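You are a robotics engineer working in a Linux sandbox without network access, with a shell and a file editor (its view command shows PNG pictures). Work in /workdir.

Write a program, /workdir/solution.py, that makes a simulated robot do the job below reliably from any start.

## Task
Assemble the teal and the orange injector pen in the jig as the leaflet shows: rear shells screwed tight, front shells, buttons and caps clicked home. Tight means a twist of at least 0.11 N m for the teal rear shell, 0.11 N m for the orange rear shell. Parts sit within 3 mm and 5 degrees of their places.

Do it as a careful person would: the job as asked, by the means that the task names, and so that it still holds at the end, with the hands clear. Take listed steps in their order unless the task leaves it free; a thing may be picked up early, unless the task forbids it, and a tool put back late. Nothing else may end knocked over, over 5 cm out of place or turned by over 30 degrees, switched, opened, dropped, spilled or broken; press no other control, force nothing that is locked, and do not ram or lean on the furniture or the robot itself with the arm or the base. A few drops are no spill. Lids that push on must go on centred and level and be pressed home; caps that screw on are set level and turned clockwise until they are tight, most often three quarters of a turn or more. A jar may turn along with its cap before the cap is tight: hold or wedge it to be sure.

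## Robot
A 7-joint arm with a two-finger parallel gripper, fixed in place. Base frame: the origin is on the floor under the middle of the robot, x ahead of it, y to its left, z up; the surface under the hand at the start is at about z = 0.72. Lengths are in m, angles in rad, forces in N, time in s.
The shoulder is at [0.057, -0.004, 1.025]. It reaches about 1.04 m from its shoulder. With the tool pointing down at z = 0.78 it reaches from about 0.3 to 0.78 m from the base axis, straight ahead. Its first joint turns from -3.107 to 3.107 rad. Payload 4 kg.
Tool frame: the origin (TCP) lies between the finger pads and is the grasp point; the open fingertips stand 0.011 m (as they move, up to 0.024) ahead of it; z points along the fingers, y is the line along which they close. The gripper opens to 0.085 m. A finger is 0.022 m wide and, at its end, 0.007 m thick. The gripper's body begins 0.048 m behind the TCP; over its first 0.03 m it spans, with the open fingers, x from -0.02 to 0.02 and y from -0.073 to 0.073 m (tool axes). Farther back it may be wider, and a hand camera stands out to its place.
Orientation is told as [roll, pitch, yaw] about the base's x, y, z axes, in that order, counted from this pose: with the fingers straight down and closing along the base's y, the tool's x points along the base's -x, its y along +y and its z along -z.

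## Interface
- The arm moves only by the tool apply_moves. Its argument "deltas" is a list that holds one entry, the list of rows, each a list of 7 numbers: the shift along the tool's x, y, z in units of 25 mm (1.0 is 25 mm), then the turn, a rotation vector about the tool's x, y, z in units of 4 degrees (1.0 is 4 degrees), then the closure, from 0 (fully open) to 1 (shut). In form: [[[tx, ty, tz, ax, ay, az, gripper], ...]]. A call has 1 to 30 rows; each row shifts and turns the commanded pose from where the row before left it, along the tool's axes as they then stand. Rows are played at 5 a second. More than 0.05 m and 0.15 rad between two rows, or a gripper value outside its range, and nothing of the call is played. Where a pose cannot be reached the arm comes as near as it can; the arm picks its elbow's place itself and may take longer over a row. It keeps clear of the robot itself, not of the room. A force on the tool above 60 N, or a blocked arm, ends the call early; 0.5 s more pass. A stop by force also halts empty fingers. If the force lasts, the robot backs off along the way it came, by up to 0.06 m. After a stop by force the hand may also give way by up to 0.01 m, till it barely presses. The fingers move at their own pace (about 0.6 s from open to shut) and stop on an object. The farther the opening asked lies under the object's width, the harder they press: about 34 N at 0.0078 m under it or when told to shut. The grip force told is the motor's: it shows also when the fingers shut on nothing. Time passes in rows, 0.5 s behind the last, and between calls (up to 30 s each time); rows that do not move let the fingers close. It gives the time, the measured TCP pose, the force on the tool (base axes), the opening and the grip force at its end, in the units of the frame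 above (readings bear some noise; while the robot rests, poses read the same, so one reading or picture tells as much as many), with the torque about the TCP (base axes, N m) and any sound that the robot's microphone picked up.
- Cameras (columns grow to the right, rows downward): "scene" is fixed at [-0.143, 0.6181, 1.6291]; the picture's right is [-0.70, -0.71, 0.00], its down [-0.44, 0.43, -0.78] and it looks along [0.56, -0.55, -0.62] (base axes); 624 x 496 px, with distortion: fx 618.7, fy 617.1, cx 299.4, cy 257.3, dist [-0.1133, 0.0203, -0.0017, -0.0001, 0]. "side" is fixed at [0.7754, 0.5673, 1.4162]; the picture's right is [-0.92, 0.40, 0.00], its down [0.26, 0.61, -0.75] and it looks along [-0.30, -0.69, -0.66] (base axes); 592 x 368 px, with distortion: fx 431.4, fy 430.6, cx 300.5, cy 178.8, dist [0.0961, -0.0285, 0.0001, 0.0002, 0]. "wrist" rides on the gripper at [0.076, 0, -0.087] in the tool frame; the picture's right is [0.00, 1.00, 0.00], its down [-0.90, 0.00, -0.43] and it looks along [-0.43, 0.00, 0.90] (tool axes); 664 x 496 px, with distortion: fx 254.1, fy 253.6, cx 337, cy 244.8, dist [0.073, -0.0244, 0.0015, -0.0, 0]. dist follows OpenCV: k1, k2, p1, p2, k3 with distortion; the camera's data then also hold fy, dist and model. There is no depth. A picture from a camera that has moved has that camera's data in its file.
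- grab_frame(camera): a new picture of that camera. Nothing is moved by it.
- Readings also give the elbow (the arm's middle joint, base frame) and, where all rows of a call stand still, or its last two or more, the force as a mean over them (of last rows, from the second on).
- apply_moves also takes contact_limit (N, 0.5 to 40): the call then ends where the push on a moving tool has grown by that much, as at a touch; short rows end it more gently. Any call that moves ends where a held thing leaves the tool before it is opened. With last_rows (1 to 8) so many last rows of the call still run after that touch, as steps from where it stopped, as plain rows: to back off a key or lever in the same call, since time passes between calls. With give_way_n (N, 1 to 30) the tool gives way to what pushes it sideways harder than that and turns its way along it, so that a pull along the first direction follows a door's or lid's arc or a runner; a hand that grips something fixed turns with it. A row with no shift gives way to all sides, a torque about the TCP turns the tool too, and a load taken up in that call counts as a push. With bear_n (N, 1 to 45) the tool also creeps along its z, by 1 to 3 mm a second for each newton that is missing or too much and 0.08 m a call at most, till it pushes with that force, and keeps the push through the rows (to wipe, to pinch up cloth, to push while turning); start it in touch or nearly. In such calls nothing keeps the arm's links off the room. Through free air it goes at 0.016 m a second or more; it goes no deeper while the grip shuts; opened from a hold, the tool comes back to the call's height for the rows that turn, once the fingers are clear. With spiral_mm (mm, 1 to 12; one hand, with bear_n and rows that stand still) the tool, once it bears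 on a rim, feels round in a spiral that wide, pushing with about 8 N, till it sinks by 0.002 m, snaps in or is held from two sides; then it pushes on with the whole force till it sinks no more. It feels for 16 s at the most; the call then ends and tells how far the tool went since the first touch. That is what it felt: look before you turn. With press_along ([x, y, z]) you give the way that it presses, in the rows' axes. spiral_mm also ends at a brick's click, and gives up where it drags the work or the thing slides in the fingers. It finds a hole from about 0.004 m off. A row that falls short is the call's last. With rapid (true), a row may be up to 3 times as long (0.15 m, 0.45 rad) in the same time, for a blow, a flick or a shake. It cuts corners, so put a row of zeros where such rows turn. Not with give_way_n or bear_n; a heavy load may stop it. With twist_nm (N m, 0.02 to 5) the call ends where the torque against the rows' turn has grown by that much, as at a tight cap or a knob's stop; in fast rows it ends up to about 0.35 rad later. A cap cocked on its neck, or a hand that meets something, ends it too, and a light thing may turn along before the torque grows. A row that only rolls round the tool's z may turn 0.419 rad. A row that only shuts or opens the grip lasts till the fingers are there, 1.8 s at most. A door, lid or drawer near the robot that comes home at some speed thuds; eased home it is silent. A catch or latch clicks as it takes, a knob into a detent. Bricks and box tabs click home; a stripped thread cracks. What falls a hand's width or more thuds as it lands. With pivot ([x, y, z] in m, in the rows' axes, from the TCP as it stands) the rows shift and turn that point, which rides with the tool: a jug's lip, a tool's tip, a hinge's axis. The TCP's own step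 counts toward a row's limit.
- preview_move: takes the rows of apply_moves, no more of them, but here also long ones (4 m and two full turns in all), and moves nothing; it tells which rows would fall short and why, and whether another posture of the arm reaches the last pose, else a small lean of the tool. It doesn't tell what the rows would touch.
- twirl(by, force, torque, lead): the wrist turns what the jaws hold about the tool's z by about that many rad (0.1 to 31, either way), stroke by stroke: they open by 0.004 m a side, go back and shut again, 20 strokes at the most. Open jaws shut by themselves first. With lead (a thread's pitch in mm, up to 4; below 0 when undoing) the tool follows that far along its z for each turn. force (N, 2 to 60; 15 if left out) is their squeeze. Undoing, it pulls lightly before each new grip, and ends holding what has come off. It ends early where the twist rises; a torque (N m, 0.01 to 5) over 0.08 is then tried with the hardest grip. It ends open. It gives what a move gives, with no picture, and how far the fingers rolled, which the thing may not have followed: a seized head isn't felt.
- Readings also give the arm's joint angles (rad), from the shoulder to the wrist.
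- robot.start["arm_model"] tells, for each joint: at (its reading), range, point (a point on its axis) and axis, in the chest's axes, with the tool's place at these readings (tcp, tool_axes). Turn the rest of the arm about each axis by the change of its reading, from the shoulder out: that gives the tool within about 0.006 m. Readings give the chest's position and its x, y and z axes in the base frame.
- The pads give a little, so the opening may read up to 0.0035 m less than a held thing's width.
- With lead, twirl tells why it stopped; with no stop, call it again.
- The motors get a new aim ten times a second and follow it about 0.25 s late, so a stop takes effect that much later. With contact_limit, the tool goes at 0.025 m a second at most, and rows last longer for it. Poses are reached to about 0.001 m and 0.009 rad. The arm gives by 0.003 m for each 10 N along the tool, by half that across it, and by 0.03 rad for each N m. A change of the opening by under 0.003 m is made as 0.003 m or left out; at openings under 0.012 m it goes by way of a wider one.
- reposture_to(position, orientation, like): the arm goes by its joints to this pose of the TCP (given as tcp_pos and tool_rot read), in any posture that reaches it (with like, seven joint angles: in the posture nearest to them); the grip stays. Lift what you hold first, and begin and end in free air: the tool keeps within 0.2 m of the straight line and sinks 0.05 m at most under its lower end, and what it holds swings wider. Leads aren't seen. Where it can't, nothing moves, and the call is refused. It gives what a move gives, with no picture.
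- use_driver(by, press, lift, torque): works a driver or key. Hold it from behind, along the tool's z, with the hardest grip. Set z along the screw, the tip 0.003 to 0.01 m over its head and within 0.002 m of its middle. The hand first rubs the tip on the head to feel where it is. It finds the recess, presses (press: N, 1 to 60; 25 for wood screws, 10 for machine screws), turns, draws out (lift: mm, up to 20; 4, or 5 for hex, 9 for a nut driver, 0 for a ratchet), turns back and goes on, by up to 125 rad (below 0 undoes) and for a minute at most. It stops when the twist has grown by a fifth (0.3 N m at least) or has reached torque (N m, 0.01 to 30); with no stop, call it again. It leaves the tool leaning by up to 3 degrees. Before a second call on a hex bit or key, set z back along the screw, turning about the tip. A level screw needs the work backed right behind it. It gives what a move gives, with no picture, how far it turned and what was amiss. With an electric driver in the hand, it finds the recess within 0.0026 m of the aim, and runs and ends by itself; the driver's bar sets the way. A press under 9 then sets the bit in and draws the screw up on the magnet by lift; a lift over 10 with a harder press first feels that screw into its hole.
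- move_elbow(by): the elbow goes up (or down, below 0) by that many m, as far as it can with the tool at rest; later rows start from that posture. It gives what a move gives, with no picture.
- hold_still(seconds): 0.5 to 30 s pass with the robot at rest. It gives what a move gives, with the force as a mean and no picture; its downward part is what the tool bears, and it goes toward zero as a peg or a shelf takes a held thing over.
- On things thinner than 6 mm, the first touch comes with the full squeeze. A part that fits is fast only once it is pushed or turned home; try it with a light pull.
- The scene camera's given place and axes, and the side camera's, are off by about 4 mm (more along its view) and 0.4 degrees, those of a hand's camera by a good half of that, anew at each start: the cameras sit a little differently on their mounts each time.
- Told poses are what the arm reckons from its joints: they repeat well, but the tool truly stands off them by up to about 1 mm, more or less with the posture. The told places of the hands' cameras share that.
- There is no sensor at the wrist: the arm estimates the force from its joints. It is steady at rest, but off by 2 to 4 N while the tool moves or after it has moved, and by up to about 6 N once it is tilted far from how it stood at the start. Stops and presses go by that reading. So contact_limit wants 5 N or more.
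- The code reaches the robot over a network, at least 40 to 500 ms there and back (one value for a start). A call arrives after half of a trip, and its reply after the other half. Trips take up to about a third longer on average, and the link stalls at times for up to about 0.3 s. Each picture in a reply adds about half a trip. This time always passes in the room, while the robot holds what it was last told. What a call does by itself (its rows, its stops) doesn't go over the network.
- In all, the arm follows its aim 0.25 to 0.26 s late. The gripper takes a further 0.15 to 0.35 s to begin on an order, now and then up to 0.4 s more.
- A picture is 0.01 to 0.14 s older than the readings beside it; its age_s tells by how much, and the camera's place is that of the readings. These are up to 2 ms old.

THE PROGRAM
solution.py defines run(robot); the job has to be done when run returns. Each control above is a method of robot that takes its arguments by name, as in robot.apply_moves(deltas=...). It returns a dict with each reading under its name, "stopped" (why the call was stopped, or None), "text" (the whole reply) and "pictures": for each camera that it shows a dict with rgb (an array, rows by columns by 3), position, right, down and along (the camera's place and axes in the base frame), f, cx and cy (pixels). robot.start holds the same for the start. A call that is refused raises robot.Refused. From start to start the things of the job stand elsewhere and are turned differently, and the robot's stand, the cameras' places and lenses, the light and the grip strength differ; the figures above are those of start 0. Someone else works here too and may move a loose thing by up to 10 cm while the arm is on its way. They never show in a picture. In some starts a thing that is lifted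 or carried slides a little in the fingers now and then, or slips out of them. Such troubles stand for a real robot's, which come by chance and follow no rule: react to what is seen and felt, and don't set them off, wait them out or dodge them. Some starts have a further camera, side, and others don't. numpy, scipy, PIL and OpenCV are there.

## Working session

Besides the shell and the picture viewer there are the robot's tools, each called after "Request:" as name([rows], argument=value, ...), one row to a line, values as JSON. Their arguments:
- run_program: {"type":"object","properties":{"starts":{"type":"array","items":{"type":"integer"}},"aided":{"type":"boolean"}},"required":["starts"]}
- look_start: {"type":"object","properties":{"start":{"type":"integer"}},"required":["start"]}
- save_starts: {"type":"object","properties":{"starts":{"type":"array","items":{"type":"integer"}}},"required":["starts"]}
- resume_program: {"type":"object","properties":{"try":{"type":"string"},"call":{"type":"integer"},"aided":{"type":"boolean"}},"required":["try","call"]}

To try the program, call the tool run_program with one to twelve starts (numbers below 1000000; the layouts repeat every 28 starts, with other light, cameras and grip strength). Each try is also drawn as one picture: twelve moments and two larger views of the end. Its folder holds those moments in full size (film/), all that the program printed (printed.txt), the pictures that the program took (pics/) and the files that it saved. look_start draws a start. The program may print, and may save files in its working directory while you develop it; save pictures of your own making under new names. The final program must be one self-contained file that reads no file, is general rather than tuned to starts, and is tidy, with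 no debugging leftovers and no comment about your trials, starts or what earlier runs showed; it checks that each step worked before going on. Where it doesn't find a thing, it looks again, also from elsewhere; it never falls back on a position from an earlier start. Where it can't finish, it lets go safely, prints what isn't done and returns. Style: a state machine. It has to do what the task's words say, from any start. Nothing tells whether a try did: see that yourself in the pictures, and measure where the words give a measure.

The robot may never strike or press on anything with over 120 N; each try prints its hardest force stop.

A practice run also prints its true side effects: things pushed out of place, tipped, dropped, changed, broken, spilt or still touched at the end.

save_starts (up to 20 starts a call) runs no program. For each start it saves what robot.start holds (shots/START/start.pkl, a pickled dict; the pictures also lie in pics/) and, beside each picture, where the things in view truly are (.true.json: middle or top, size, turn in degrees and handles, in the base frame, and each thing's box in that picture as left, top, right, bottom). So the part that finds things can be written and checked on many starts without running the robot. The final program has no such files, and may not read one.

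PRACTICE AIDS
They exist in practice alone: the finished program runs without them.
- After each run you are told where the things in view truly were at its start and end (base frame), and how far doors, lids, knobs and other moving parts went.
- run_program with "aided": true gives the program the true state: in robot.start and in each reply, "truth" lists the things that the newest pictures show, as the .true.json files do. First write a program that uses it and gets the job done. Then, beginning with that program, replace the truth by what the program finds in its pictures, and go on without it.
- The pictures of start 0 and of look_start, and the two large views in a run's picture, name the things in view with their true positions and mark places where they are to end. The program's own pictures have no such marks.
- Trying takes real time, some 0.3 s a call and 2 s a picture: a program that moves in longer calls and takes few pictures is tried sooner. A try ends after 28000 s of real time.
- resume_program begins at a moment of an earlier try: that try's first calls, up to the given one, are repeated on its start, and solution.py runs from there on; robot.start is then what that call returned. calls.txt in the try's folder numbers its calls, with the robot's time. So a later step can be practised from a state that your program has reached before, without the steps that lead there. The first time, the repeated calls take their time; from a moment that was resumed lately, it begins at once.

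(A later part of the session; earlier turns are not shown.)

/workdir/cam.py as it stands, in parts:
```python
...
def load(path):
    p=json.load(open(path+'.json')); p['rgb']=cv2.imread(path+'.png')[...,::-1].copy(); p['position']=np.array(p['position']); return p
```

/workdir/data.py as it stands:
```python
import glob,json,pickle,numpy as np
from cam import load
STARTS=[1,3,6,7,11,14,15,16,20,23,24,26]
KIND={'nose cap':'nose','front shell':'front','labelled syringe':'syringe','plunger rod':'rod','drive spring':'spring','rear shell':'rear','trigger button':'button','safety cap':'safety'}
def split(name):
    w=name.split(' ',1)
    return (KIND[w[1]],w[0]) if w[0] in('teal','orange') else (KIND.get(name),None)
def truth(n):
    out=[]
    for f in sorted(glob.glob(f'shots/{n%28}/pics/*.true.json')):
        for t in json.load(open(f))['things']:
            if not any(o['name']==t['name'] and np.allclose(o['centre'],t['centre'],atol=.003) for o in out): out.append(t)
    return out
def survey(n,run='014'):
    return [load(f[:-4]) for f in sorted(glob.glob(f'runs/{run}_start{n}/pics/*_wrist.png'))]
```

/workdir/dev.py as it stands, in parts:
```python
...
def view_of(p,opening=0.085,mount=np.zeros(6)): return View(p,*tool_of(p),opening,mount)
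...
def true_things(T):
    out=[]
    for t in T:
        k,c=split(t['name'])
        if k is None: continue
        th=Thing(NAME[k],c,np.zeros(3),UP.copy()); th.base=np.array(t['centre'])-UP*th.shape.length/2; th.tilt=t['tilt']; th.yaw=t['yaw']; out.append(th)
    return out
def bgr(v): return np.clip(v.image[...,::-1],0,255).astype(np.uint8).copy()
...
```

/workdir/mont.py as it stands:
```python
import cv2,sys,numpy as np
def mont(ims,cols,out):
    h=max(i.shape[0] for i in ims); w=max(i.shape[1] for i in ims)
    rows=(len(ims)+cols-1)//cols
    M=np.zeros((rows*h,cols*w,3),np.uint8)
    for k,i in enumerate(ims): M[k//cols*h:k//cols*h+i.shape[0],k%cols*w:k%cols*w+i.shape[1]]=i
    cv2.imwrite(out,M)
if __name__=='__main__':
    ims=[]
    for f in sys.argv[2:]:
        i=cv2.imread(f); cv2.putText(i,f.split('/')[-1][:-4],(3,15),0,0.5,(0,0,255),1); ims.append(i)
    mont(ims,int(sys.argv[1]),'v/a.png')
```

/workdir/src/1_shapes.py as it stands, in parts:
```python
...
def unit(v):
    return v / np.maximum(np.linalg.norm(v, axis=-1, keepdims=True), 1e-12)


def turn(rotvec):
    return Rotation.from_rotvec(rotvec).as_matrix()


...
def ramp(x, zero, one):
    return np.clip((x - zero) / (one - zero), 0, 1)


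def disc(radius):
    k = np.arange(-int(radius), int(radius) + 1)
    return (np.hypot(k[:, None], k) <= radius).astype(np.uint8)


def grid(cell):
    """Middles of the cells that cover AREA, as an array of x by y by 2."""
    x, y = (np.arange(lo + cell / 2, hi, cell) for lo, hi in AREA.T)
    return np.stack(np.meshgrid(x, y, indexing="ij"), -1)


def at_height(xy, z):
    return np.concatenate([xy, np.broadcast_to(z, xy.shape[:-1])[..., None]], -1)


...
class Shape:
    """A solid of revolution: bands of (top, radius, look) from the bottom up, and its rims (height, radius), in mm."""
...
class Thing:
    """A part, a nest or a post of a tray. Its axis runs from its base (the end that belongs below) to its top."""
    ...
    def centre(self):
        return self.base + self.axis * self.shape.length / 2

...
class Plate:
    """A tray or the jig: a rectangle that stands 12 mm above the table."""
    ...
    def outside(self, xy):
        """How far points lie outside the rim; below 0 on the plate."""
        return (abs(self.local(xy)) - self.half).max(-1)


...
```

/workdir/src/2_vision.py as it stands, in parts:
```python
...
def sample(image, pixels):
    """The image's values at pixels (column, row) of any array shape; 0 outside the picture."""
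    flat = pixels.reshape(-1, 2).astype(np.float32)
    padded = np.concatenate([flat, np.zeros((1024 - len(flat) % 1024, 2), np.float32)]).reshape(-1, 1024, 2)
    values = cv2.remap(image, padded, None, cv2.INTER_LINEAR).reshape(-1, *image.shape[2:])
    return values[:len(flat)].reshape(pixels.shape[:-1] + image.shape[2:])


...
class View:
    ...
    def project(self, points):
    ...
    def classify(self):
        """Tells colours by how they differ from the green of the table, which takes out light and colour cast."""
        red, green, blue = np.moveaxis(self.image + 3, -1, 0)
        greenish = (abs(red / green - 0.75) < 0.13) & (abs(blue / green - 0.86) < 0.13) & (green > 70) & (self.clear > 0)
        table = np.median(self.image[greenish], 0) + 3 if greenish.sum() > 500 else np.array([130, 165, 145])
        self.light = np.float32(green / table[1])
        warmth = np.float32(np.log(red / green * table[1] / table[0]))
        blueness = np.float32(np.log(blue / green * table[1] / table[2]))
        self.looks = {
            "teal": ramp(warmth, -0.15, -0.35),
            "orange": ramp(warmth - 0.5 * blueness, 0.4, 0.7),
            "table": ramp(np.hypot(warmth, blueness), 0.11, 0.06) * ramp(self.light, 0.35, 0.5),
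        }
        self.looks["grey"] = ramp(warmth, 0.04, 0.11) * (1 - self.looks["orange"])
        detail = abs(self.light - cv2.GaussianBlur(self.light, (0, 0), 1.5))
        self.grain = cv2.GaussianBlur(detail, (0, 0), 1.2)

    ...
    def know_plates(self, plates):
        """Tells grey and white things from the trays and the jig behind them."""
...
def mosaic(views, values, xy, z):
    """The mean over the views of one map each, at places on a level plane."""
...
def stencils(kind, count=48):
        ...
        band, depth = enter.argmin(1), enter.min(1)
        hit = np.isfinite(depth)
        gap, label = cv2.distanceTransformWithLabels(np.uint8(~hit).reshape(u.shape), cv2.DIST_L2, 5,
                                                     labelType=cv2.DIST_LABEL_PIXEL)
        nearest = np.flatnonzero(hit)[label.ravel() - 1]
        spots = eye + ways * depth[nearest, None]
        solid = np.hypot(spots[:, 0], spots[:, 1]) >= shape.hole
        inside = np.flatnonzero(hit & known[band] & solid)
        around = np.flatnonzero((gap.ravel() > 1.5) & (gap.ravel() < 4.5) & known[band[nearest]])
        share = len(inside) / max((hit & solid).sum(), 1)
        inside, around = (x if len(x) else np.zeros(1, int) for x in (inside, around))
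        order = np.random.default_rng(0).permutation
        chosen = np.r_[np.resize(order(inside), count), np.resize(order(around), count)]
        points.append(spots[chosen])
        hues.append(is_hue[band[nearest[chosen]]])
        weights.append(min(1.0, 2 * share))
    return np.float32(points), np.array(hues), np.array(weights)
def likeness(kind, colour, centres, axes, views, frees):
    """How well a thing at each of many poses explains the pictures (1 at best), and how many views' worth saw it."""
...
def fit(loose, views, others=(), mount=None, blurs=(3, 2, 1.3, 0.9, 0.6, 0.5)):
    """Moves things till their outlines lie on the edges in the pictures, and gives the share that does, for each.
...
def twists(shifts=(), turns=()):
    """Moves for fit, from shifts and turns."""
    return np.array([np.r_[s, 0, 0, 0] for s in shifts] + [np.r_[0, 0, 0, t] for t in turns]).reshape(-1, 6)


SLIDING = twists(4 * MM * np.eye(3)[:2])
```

View /workdir/v/a.png

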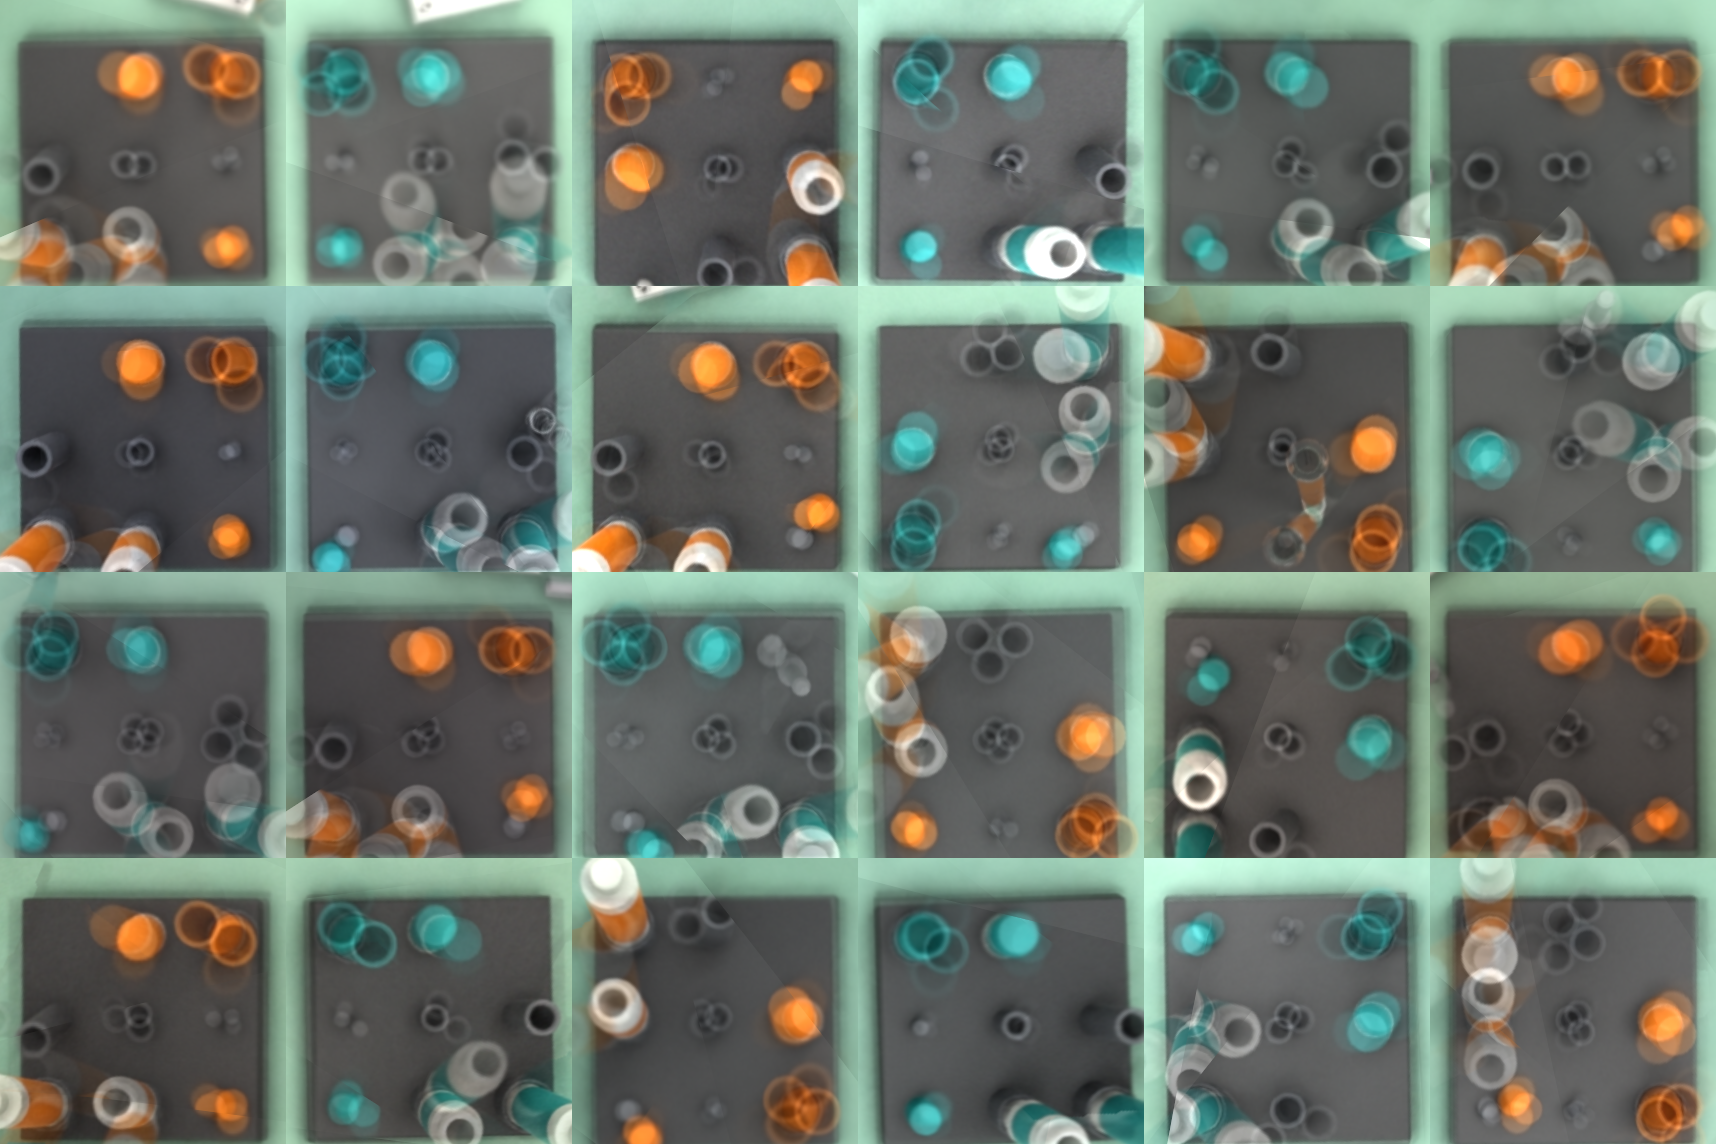

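```bash
cd /workdir && cat > src/3_scene.py <<'E'


# ---------------------------------------------------------------- finding things

TRAY_HALF = np.array([85, 85]) * MM
JIG_HALF = np.array([85, 40]) * MM
NEST_GAP = 90 * MM


def find_trays(views):
    """The two dark squares on the table."""
    cell = 2 * MM
    xy = grid(cell)
    dark = mosaic(views, [view.looks["grey"] * ramp(view.light, 0.7, 0.55) for view in views], xy, PLATE)
    table = mosaic(views, [view.looks["table"] for view in views], xy, PLATE)
    size = int(np.hypot(*dark.shape))
    inner, outer = (2 * int((TRAY_HALF[0] + more) / cell) + 1 for more in (0, 8 * MM))
    found = []
    for heading in np.arange(0, np.pi / 2, 0.02):
        spin = turn(UP * heading)[1::-1, 1::-1]
        to_grid = np.c_[spin, np.array(dark.shape[::-1]) / 2 - spin @ (size / 2, size / 2)]
        d, t = (cv2.warpAffine(m, to_grid, (size, size), flags=cv2.INTER_LINEAR | cv2.WARP_INVERSE_MAP)
                for m in (dark, table))
        rim = cv2.blur(t, (outer, outer)) * outer ** 2 - cv2.blur(t, (inner, inner)) * inner ** 2
        score = cv2.blur(d - 2 * t, (inner, inner)) + 0.5 * rim / (outer ** 2 - inner ** 2)
        for _ in COLOURS:
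            _, top, _, at = cv2.minMaxLoc(score)
            found.append((top, Plate(AREA[0] + ((to_grid @ (*at, 1))[::-1] + 0.5) * cell, heading, TRAY_HALF)))
            cv2.circle(score, at, inner, -1, -1)
    trays = []
    for top, tray in sorted(found, key=lambda f: -f[0]):
        if top > 0.8 and all(other.outside(tray.middle) > 0.06 for other in trays):
            trays.append(tray)
    return trays[:2]


def floor_at(xy, plates):
    """The height of what a thing at these places rests on."""
    raised = np.zeros(xy.shape[:-1], bool)
    for plate in plates:
        raised |= plate.outside(xy) < 0
    return np.where(raised, PLATE, TABLE)


def candidates(kind, colour, xy, floor, axes, views, frees, count):
    """The poses of a thing at places xy, with one of the axes, that match the pictures best."""
    shape = SHAPES[kind]
    lift = shape.length / 2 * abs(axes[:, 2]) + shape.radius * np.hypot(axes[:, 0], axes[:, 1])
    signs = [cv2.dilate(view.looks[colour] * free, disc(8)) if colour else cv2.dilate(view.looks["pale"], disc(1))
             for view, free in zip(views, frees)]
    keep = mosaic(views, signs, xy, floor + lift.mean()) > 0.4
    centres = at_height(xy[keep], floor[keep]) + lift[:, None, None] * UP
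    centres, axes = centres.reshape(-1, 3), np.repeat(axes, keep.sum(), 0)
    score, seen = likeness(kind, colour, centres, axes, views, frees)
    score *= ramp(seen, 0.1, 0.4)
    things = []
    while len(things) < count and len(score) and score.max() > 0.25:
        i = score.argmax()
        things.append(Thing(kind, colour, centres[i] - axes[i] * shape.length / 2, axes[i].copy()))
        score[(np.linalg.norm(centres - centres[i], axis=1) < 12 * MM) & (axes @ axes[i] > 0.8)] = 0
    return things


def nearest_views(views, point, count=5):
    showing = [view for view in views if sample(view.clear, view.project(point[None]))[0] > 0]
    return sorted(showing, key=lambda view: np.linalg.norm(view.eye - point))[:count]
E
cat > t7.py <<'E'
from dev import *
for n in [int(a) for a in sys.argv[1:]] or STARTS:
    V=[view_of(p) for p in survey(n)[1:]]; t0=time.time(); trays=find_trays(V); TT=true_things(truth(n))
    for v in V: v.know_plates(trays)
    xy=grid(3*MM).reshape(-1,2); F=[v.clear for v in V]; out=''
    for kind in ['nest','nose cap','front shell','rear shell','safety cap','trigger button','syringe']:
        for c in COLOURS:
            floor=floor_at(xy,trays) if kind!='nest' else np.full(len(xy),PLATE)
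            C=candidates(kind,c,xy,floor,UP[None],V,F,3); s=''
            for t in C:
                vs=nearest_views(V,t.centre); q=fit([(t,SLIDING)],vs)[0]; l,seen=likeness(kind,c,t.centre[None],t.axis[None],V,F)
                tr=min(TT,key=lambda u:np.linalg.norm((u.base-t.base)[:2])); d=np.linalg.norm((tr.base-t.base)[:2])
                s+=f" [{'*' if tr.kind==kind and d<.006 else tr.kind[:4] if d<.02 else '-'} {l[0]:.2f} {q:.2f}]"
            out+=f"\n  {kind[:5]} {c[0]}{s}"
    print(n,round(time.time()-t0,1),out)
E
python3 t7.py 16 23
```

```text
16 15.3 
  nest t [- 0.40 0.34] [- 0.31 0.13] [safe 0.31 0.17]
  nest o [- 0.46 0.45] [nose 0.38 0.23] [- 0.33 0.32]
  nose  t [* 0.52 0.31] [safe 0.52 0.21] [- 0.40 0.24]
  nose  o [* 0.60 0.31] [safe 0.58 0.22] [* 0.57 0.39]
  front t [* 0.50 0.24] [rear 0.30 0.19] [rear 0.35 0.17]
  front o [* 0.52 0.33] [rear 0.25 0.21] [* 0.45 0.26]
  rear  t [* 0.53 0.33] [fron 0.33 0.21] [* 0.50 0.30]
  rear  o [* 0.51 0.38] [fron 0.47 0.24] [fron 0.36 0.18]
  safet t [* 0.66 0.36] [nose 0.53 0.26] [trig 0.39 0.12]
  safet o [* 0.68 0.37] [nose 0.60 0.30] [trig 0.55 0.16]
  trigg t [* 0.65 0.43] [safe 0.51 0.24] [trig 0.40 0.20]
  trigg o [* 0.56 0.41] [- 0.47 0.40] [safe 0.43 0.26]
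  syrin t [* 0.48 0.39] [nose 0.35 0.13] [rear 0.33 0.18]
  syrin o [* 0.51 0.33] [- 0.35 0.40] [- 0.35 0.46]
23 13.0 
  nest t [- 0.60 0.46] [- 0.16 0.11] [- 0.22 0.11]
  nest o [- 0.52 0.37] [- 0.37 0.21] [- 0.44 0.40]
  nose  t [* 0.66 0.32] [safe 0.63 0.24] [- 0.49 0.22]
  nose  o [safe 0.69 0.32] [* 0.65 0.37] [- 0.35 0.15]
  front t [* 0.58 0.37] [rear 0.36 0.20] [- 0.07 0.15]
  front o [* 0.63 0.42] [rear 0.39 0.18] [syri 0.19 0.18]
  rear  t [* 0.68 0.40] [fron 0.48 0.19] [syri 0.22 0.18]
  rear  o [* 0.63 0.38] [fron 0.49 0.23] [syri 0.14 0.15]
  safet t [* 0.59 0.34] [nose 0.53 0.22] [trig 0.51 0.11]
  safet o [trig 0.62 0.14] [* 0.60 0.38] [* 0.58 0.29]
  trigg t [* 0.66 0.31] [- 0.47 0.32] [safe 0.42 0.24]
  trigg o [- 0.68 0.30] [- 0.57 0.28] [* 0.53 0.29]
  syrin t [syri 0.84 0.56] [rear 0.39 0.18] [syri 0.49 0.22]
  syrin o [* 0.65 0.41] [- 0.44 0.50] [- 0.38 0.37]
```

```bash
cd /workdir && python3 - <<'E'
s=open('src/2_vision.py').read()
a=s.index("        self.light = np.float32(green / table[1])"); b=s.index("        detail = abs(")
s=s[:a]+'''        red, self.light, blue = np.float32([red / table[0], green / table[1], blue / table[2]])
        warmth, blueness = np.log(red / self.light), np.log(blue / self.light)
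        self.looks = {
            "teal": ramp(self.light - red, 0.08, 0.24),
            "orange": ramp(red - blue, 0.35, 0.7),
            "table": ramp(np.hypot(warmth, blueness), 0.11, 0.06) * ramp(self.light, 0.35, 0.5),
            "grey": ramp(warmth, 0.05, 0.13) * ramp(warmth - blueness, 0.6, 0.3),
        }
'''+s[b:]
s=s.replace("(gap.ravel() > 1.5) & (gap.ravel() < 4.5)","(gap.ravel() > 2) & (gap.ravel() < 5)")
open('src/2_vision.py','w').write(s)
E
cat > t8.py <<'E'
from dev import *
import pickle
out={}
for n in [int(a) for a in sys.argv[1:]] or STARTS:
    V=[view_of(p) for p in survey(n)[1:]]; trays=find_trays(V); TT=[t for t in true_things(truth(n)) if t.tilt<5]
    for v in V: v.know_plates(trays)
    B=[t.base.copy() for t in TT]
    for t in TT: t.base[2]=TABLE if t.base[2]<0.726 else PLATE
    m=np.zeros(6); t0=time.time(); q=fit([(t,SLIDING) for t in TT],V,mount=m,blurs=(4,3,2,1.3,.9,.6,.5,.5)); print(n,'mount',(m*1e3).round(1),round(time.time()-t0,1))
    e=np.array([t.base-b for t,b in zip(TT,B)])[:,:2]*1e3; print('  err mean',e.mean(0).round(2),'sd',e.std(0).round(2),'max',abs(e).max().round(1))
    print('  ',' '.join(f"{t.kind[:3]} {likeness(t.kind,t.colour,t.centre[None],t.axis[None],V,[v.clear for v in V])[0][0]:.2f}/{x:.2f}" for t,x in zip(TT,q)))
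    out[n]=m
pickle.dump(out,open('mounts.pkl','wb'))
E
python3 t8.py
```

```text
1 mount [ 3.   0.7 -2.1 -3.4  0.8 -7.3] 2.2
  err mean [-0.14  0.12] sd [0.48 0.37] max 1.0
   nos 0.83/0.48 syr 0.81/0.46 plu 0.82/0.41 spr 0.40/0.23 nos 0.84/0.54 syr 0.46/0.51 plu 0.17/0.39 spr 0.58/0.27 fro 0.73/0.40 rea 0.76/0.46 tri 0.90/0.62 saf 0.82/0.61 fro 0.76/0.44 rea 0.75/0.54 tri 0.94/0.76 saf 0.90/0.54
3 mount [ 1.6 -1.4 -3.7  0.1  2.2 -1.1] 2.2
  err mean [ 0.12 -0.07] sd [0.39 0.38] max 1.1
   nos 0.79/0.65 syr 0.77/0.60 plu 0.81/0.40 spr 0.75/0.51 nos 0.81/0.68 syr 0.90/0.62 plu 0.78/0.43 spr 0.52/0.42 fro 0.69/0.53 rea 0.38/0.57 tri 0.90/0.68 saf 0.83/0.72 fro 0.68/0.57 rea 0.65/0.62 tri 0.92/0.80 saf 0.85/0.71
6 mount [ 3.2 -0.5 -0.9 -0.7 -0.5  2. ] 2.2
  err mean [-0.04 -0.03] sd [0.49 0.24] max 1.2
   nos 0.81/0.54 syr 0.77/0.53 plu 0.58/0.51 spr 0.78/0.35 nos 0.84/0.63 syr 0.85/0.54 spr 0.39/0.38 fro 0.72/0.52 rea 0.69/0.58 tri 0.90/0.65 saf 0.83/0.65 fro 0.75/0.50 rea 0.74/0.59 tri 0.93/0.76 saf 0.88/0.66
7 mount [-0.5  1.8  0.9  0.9  0.6  2.2] 2.3
  err mean [0.38 1.32] sd [0.39 0.46] max 2.4
   nos 0.80/0.65 syr 0.87/0.61 plu 0.71/0.51 spr 0.44/0.46 nos 0.84/0.75 syr 0.44/0.65 plu 0.89/0.43 spr 0.82/0.44 fro 0.72/0.58 rea 0.77/0.62 tri 0.92/0.65 saf 0.83/0.71 fro 0.76/0.59 rea 0.69/0.61 tri 0.94/0.77 saf 0.88/0.67
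11 mount [ 1.2  1.  -4.4  4.1  1.5 -3.1] 2.3
  err mean [-0.24  0.1 ] sd [0.5  0.37] max 0.9
   nos 0.77/0.61 syr 0.55/0.58 plu 0.64/0.43 spr 0.81/0.35 nos 0.82/0.72 syr 0.88/0.66 plu 0.40/0.56 spr 0.84/0.46 fro 0.71/0.59 rea 0.75/0.61 tri 0.90/0.62 saf 0.83/0.69 fro 0.74/0.58 rea 0.67/0.62 tri 0.93/0.78 saf 0.87/0.68
14 mount [-2.1  0.2  4.1  0.8  0.4  3.2] 2.3
  err mean [0.08 0.01] sd [0.37 0.38] max 1.1
   nos 0.83/0.55 syr 0.84/0.60 plu 0.63/0.47 spr 0.83/0.42 nos 0.86/0.72 syr 0.83/0.64 plu 0.79/0.43 spr 0.83/0.40 fro 0.74/0.55 rea 0.73/0.63 tri 0.89/0.62 saf 0.84/0.67 fro 0.80/0.58 rea 0.72/0.66 tri 0.81/0.79 saf 0.87/0.67
15 mount [ 1.4  1.4  1.1 -0.7  0.7 -1.5] 2.3
  err mean [0.04 0.46] sd [0.49 0.39] max 1.3
   nos 0.76/0.54 syr 0.84/0.54 plu 0.86/0.49 spr 0.78/0.32 nos 0.85/0.68 syr 0.80/0.53 spr 0.73/0.39 fro 0.72/0.50 rea 0.78/0.57 tri 0.91/0.54 saf 0.80/0.69 fro 0.77/0.56 rea 0.78/0.64 tri 0.94/0.75 saf 0.87/0.67
16 mount [ 0.4  2.4  2.9 -1.6  3.8 -5.5] 2.2
  err mean [ 0.19 -0.07] sd [0.37 0.54] max 1.5
   nos 0.81/0.63 syr 0.81/0.59 plu 0.73/0.59 spr 0.81/0.41 nos 0.86/0.73 syr 0.89/0.65 plu 0.48/0.47 fro 0.72/0.56 rea 0.66/0.64 tri 0.91/0.58 saf 0.81/0.68 fro 0.71/0.58 rea 0.79/0.67 tri 0.93/0.79 saf 0.90/0.68
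20 mount [ 2.4  0.1  1.9 -1.5  0.6 -1.8] 2.4
  err mean [0.11 0.17] sd [0.45 0.24] max 1.5
   nos 0.77/0.60 syr 0.84/0.57 plu 0.20/0.53 spr 0.74/0.34 nos 0.83/0.70 syr 0.85/0.53 plu 0.90/0.43 spr 0.47/0.36 fro 0.67/0.51 rea 0.68/0.60 tri 0.87/0.61 saf 0.81/0.69 fro 0.73/0.54 rea 0.64/0.57 tri 0.93/0.79 saf 0.88/0.69
23 mount [ 2.1 -0.7 -1.7 -0.7  8.1 -2.6] 2.9
  err mean [ 0.43 -0.16] sd [0.45 0.38] max 1.1
   nos 0.85/0.57 syr 0.80/0.52 plu 0.87/0.42 spr 0.57/0.41 nos 0.89/0.66 syr 0.84/0.48 plu 0.85/0.42 spr 0.55/0.42 fro 0.73/0.56 rea 0.72/0.56 tri 0.92/0.63 saf 0.81/0.67 fro 0.77/0.54 rea 0.79/0.61 tri 0.95/0.83 saf 0.86/0.69
24 mount [ 0.8  2.3  2.1  1.7 -3.1 -0.1] 2.2
  err mean [-0.17 -1.05] sd [0.87 0.49] max 1.7
   nos 0.82/0.50 syr 0.85/0.51 plu 0.82/0.35 spr 0.77/0.36 nos 0.84/0.59 syr 0.47/0.58 plu 0.83/0.36 spr 0.57/0.30 fro 0.61/0.45 rea 0.71/0.57 tri 0.89/0.60 saf 0.78/0.64 fro 0.70/0.50 rea 0.66/0.56 tri 0.93/0.77 saf 0.87/0.64
26 mount [ 1.3 -0.3 -1.3 -1.3  4.6 -4.1] 2.3
  err mean [0.45 0.48] sd [0.29 0.37] max 1.0
   nos 0.80/0.64 syr 0.84/0.60 plu 0.84/0.54 nos 0.82/0.66 syr 0.87/0.60 plu 0.87/0.51 spr 0.52/0.49 fro 0.73/0.60 rea 0.78/0.64 tri 0.90/0.61 saf 0.78/0.72 fro 0.69/0.58 rea 0.83/0.67 tri 0.92/0.69 saf 0.87/0.68
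```

```bash
cd /workdir && cat > t9.py <<'E'
from dev import *
import pickle
M=pickle.load(open('mounts.pkl','rb')); ims=[]
for n in (14,16,11):
    V=[view_of(p,mount=M[n]) for p in survey(n)[1:]]; TT=[t for t in true_things(truth(n)) if t.tilt<5]
    for t in TT: t.base[2]=TABLE if t.base[2]<0.726 else PLATE
    fit([(t,SLIDING) for t in TT],V)
    g=lambda k:[t for t in TT if t.kind==k and t.colour=='teal'][0].base
    ex=unit(g('rear shell')-g('front shell')); ey=unit(g('front shell')-g('safety cap')); mid=(g('front shell')+g('safety cap'))/2
    print(n,np.linalg.norm(g('rear shell')-g('front shell')),np.linalg.norm(g('safety cap')-g('front shell')),ex@ey,[ ((g(k)-mid)@np.c_[ex,ey]*1e3).round(1) for k in ('nose cap','trigger button')])
    tr=min(find_trays(V),key=lambda t:np.linalg.norm(t.middle-mid[:2])); print('  tray',((tr.middle-mid[:2])*1e3).round(1),np.degrees(tr.heading-np.arctan2(ex[1],ex[0]))%90)
    for name,(a,b),h0 in (('tall',(62,0),36),('short',(0,0),20),('peg',(-62,0),14),('bpeg',(-62,60),7)):
        best=[]
        for r in np.arange(3,13,0.5):
            SHAPES['x']=Shape([(h0,r,None)],[(h0,r)]); t=Thing('x',None,mid+a*MM*ex+b*MM*ey,UP.copy())
            q=fit([(t,twists([UP*0.008]))],nearest_views(V,t.centre,6),TT)[0]; best.append((round(q,2),r,round((t.base[2]-PLATE)*1e3+h0,1)))
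        print('  ',name,[tuple(map(float,b)) for b in sorted(best)[::-1][:4]])
    for v in nearest_views(V,mid,3):
        gg=np.stack(np.meshgrid(np.arange(-.1,.1,.0004),np.arange(-.1,.1,.0004)),-1)
        im=np.uint8(255*(sample(bgr(v),v.project(mid+gg[...,:1]*ex+gg[...,1:]*ey))/255)**0.7)
        cv2.rectangle(im,(int(15/.4),int(15/.4)),(int(185/.4),int(185/.4)),(0,0,255),1); ims.append(im)
mont(ims,3,'v/a.png')
E
python3 t9.py
```

```text
14 0.062014393373721693 0.12009233693936609 0.0017052311206112703 [array([-62.1, -60.2]), array([-62. ,  59.9])]
  tray [-1.   1.1] 0.6831327550335686
   tall [(0.56, 11.5, 35.4), (0.53, 11.0, 35.5), (0.52, 8.0, 35.2), (0.5, 7.5, 35.3)]
   short [(0.73, 9.5, 15.9), (0.67, 6.0, 15.4), (0.6, 9.0, 16.1), (0.55, 5.5, 15.5)]
   peg [(0.66, 5.0, 11.6), (0.54, 5.5, 11.3), (0.47, 4.5, 12.0), (0.3, 4.0, 13.9)]
   bpeg [(0.69, 10.5, 15.1), (0.34, 11.0, 14.4), (0.21, 12.0, 4.2), (0.2, 11.5, 8.2)]
16 0.061987495987511014 0.12023951941657296 0.0023923506797940332 [array([-62.2, -60.1]), array([-48.9,  77.1])]
  tray [-0.5 -0.4] 89.27531039829564
   tall [(0.54, 11.5, 35.3), (0.52, 11.0, 35.3), (0.47, 8.0, 34.9), (0.43, 7.5, 35.1)]
   short [(0.7, 9.5, 15.6), (0.61, 6.0, 15.2), (0.57, 9.0, 15.8), (0.51, 5.5, 15.2)]
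   peg [(0.65, 5.0, 11.4), (0.54, 5.5, 11.3), (0.47, 4.5, 11.5), (0.33, 4.0, 8.6)]
   bpeg [(0.74, 7.0, 4.3), (0.68, 7.5, 4.2), (0.5, 6.5, 4.5), (0.37, 8.0, 4.0)]
11 0.061992782905431545 0.11993647643619834 0.0005084909061825355 [array([-61.9, -60. ]), array([-71.5,  44. ])]
  tray [-0.6 -0.4] 0.9258855337380478
   tall [(0.55, 11.0, 35.7), (0.52, 8.0, 34.9), (0.48, 7.5, 35.1), (0.47, 11.5, 35.8)]
   short [(0.67, 6.0, 15.1), (0.64, 9.5, 15.7), (0.64, 9.0, 16.0), (0.5, 6.5, 15.1)]
   peg [(0.68, 5.0, 11.4), (0.53, 5.5, 11.3), (0.49, 4.5, 11.7), (0.32, 4.0, 14.2)]
   bpeg [(0.67, 7.0, 4.8), (0.5, 7.5, 3.9), (0.5, 6.5, 4.9), (0.33, 8.0, 1.3)]
```

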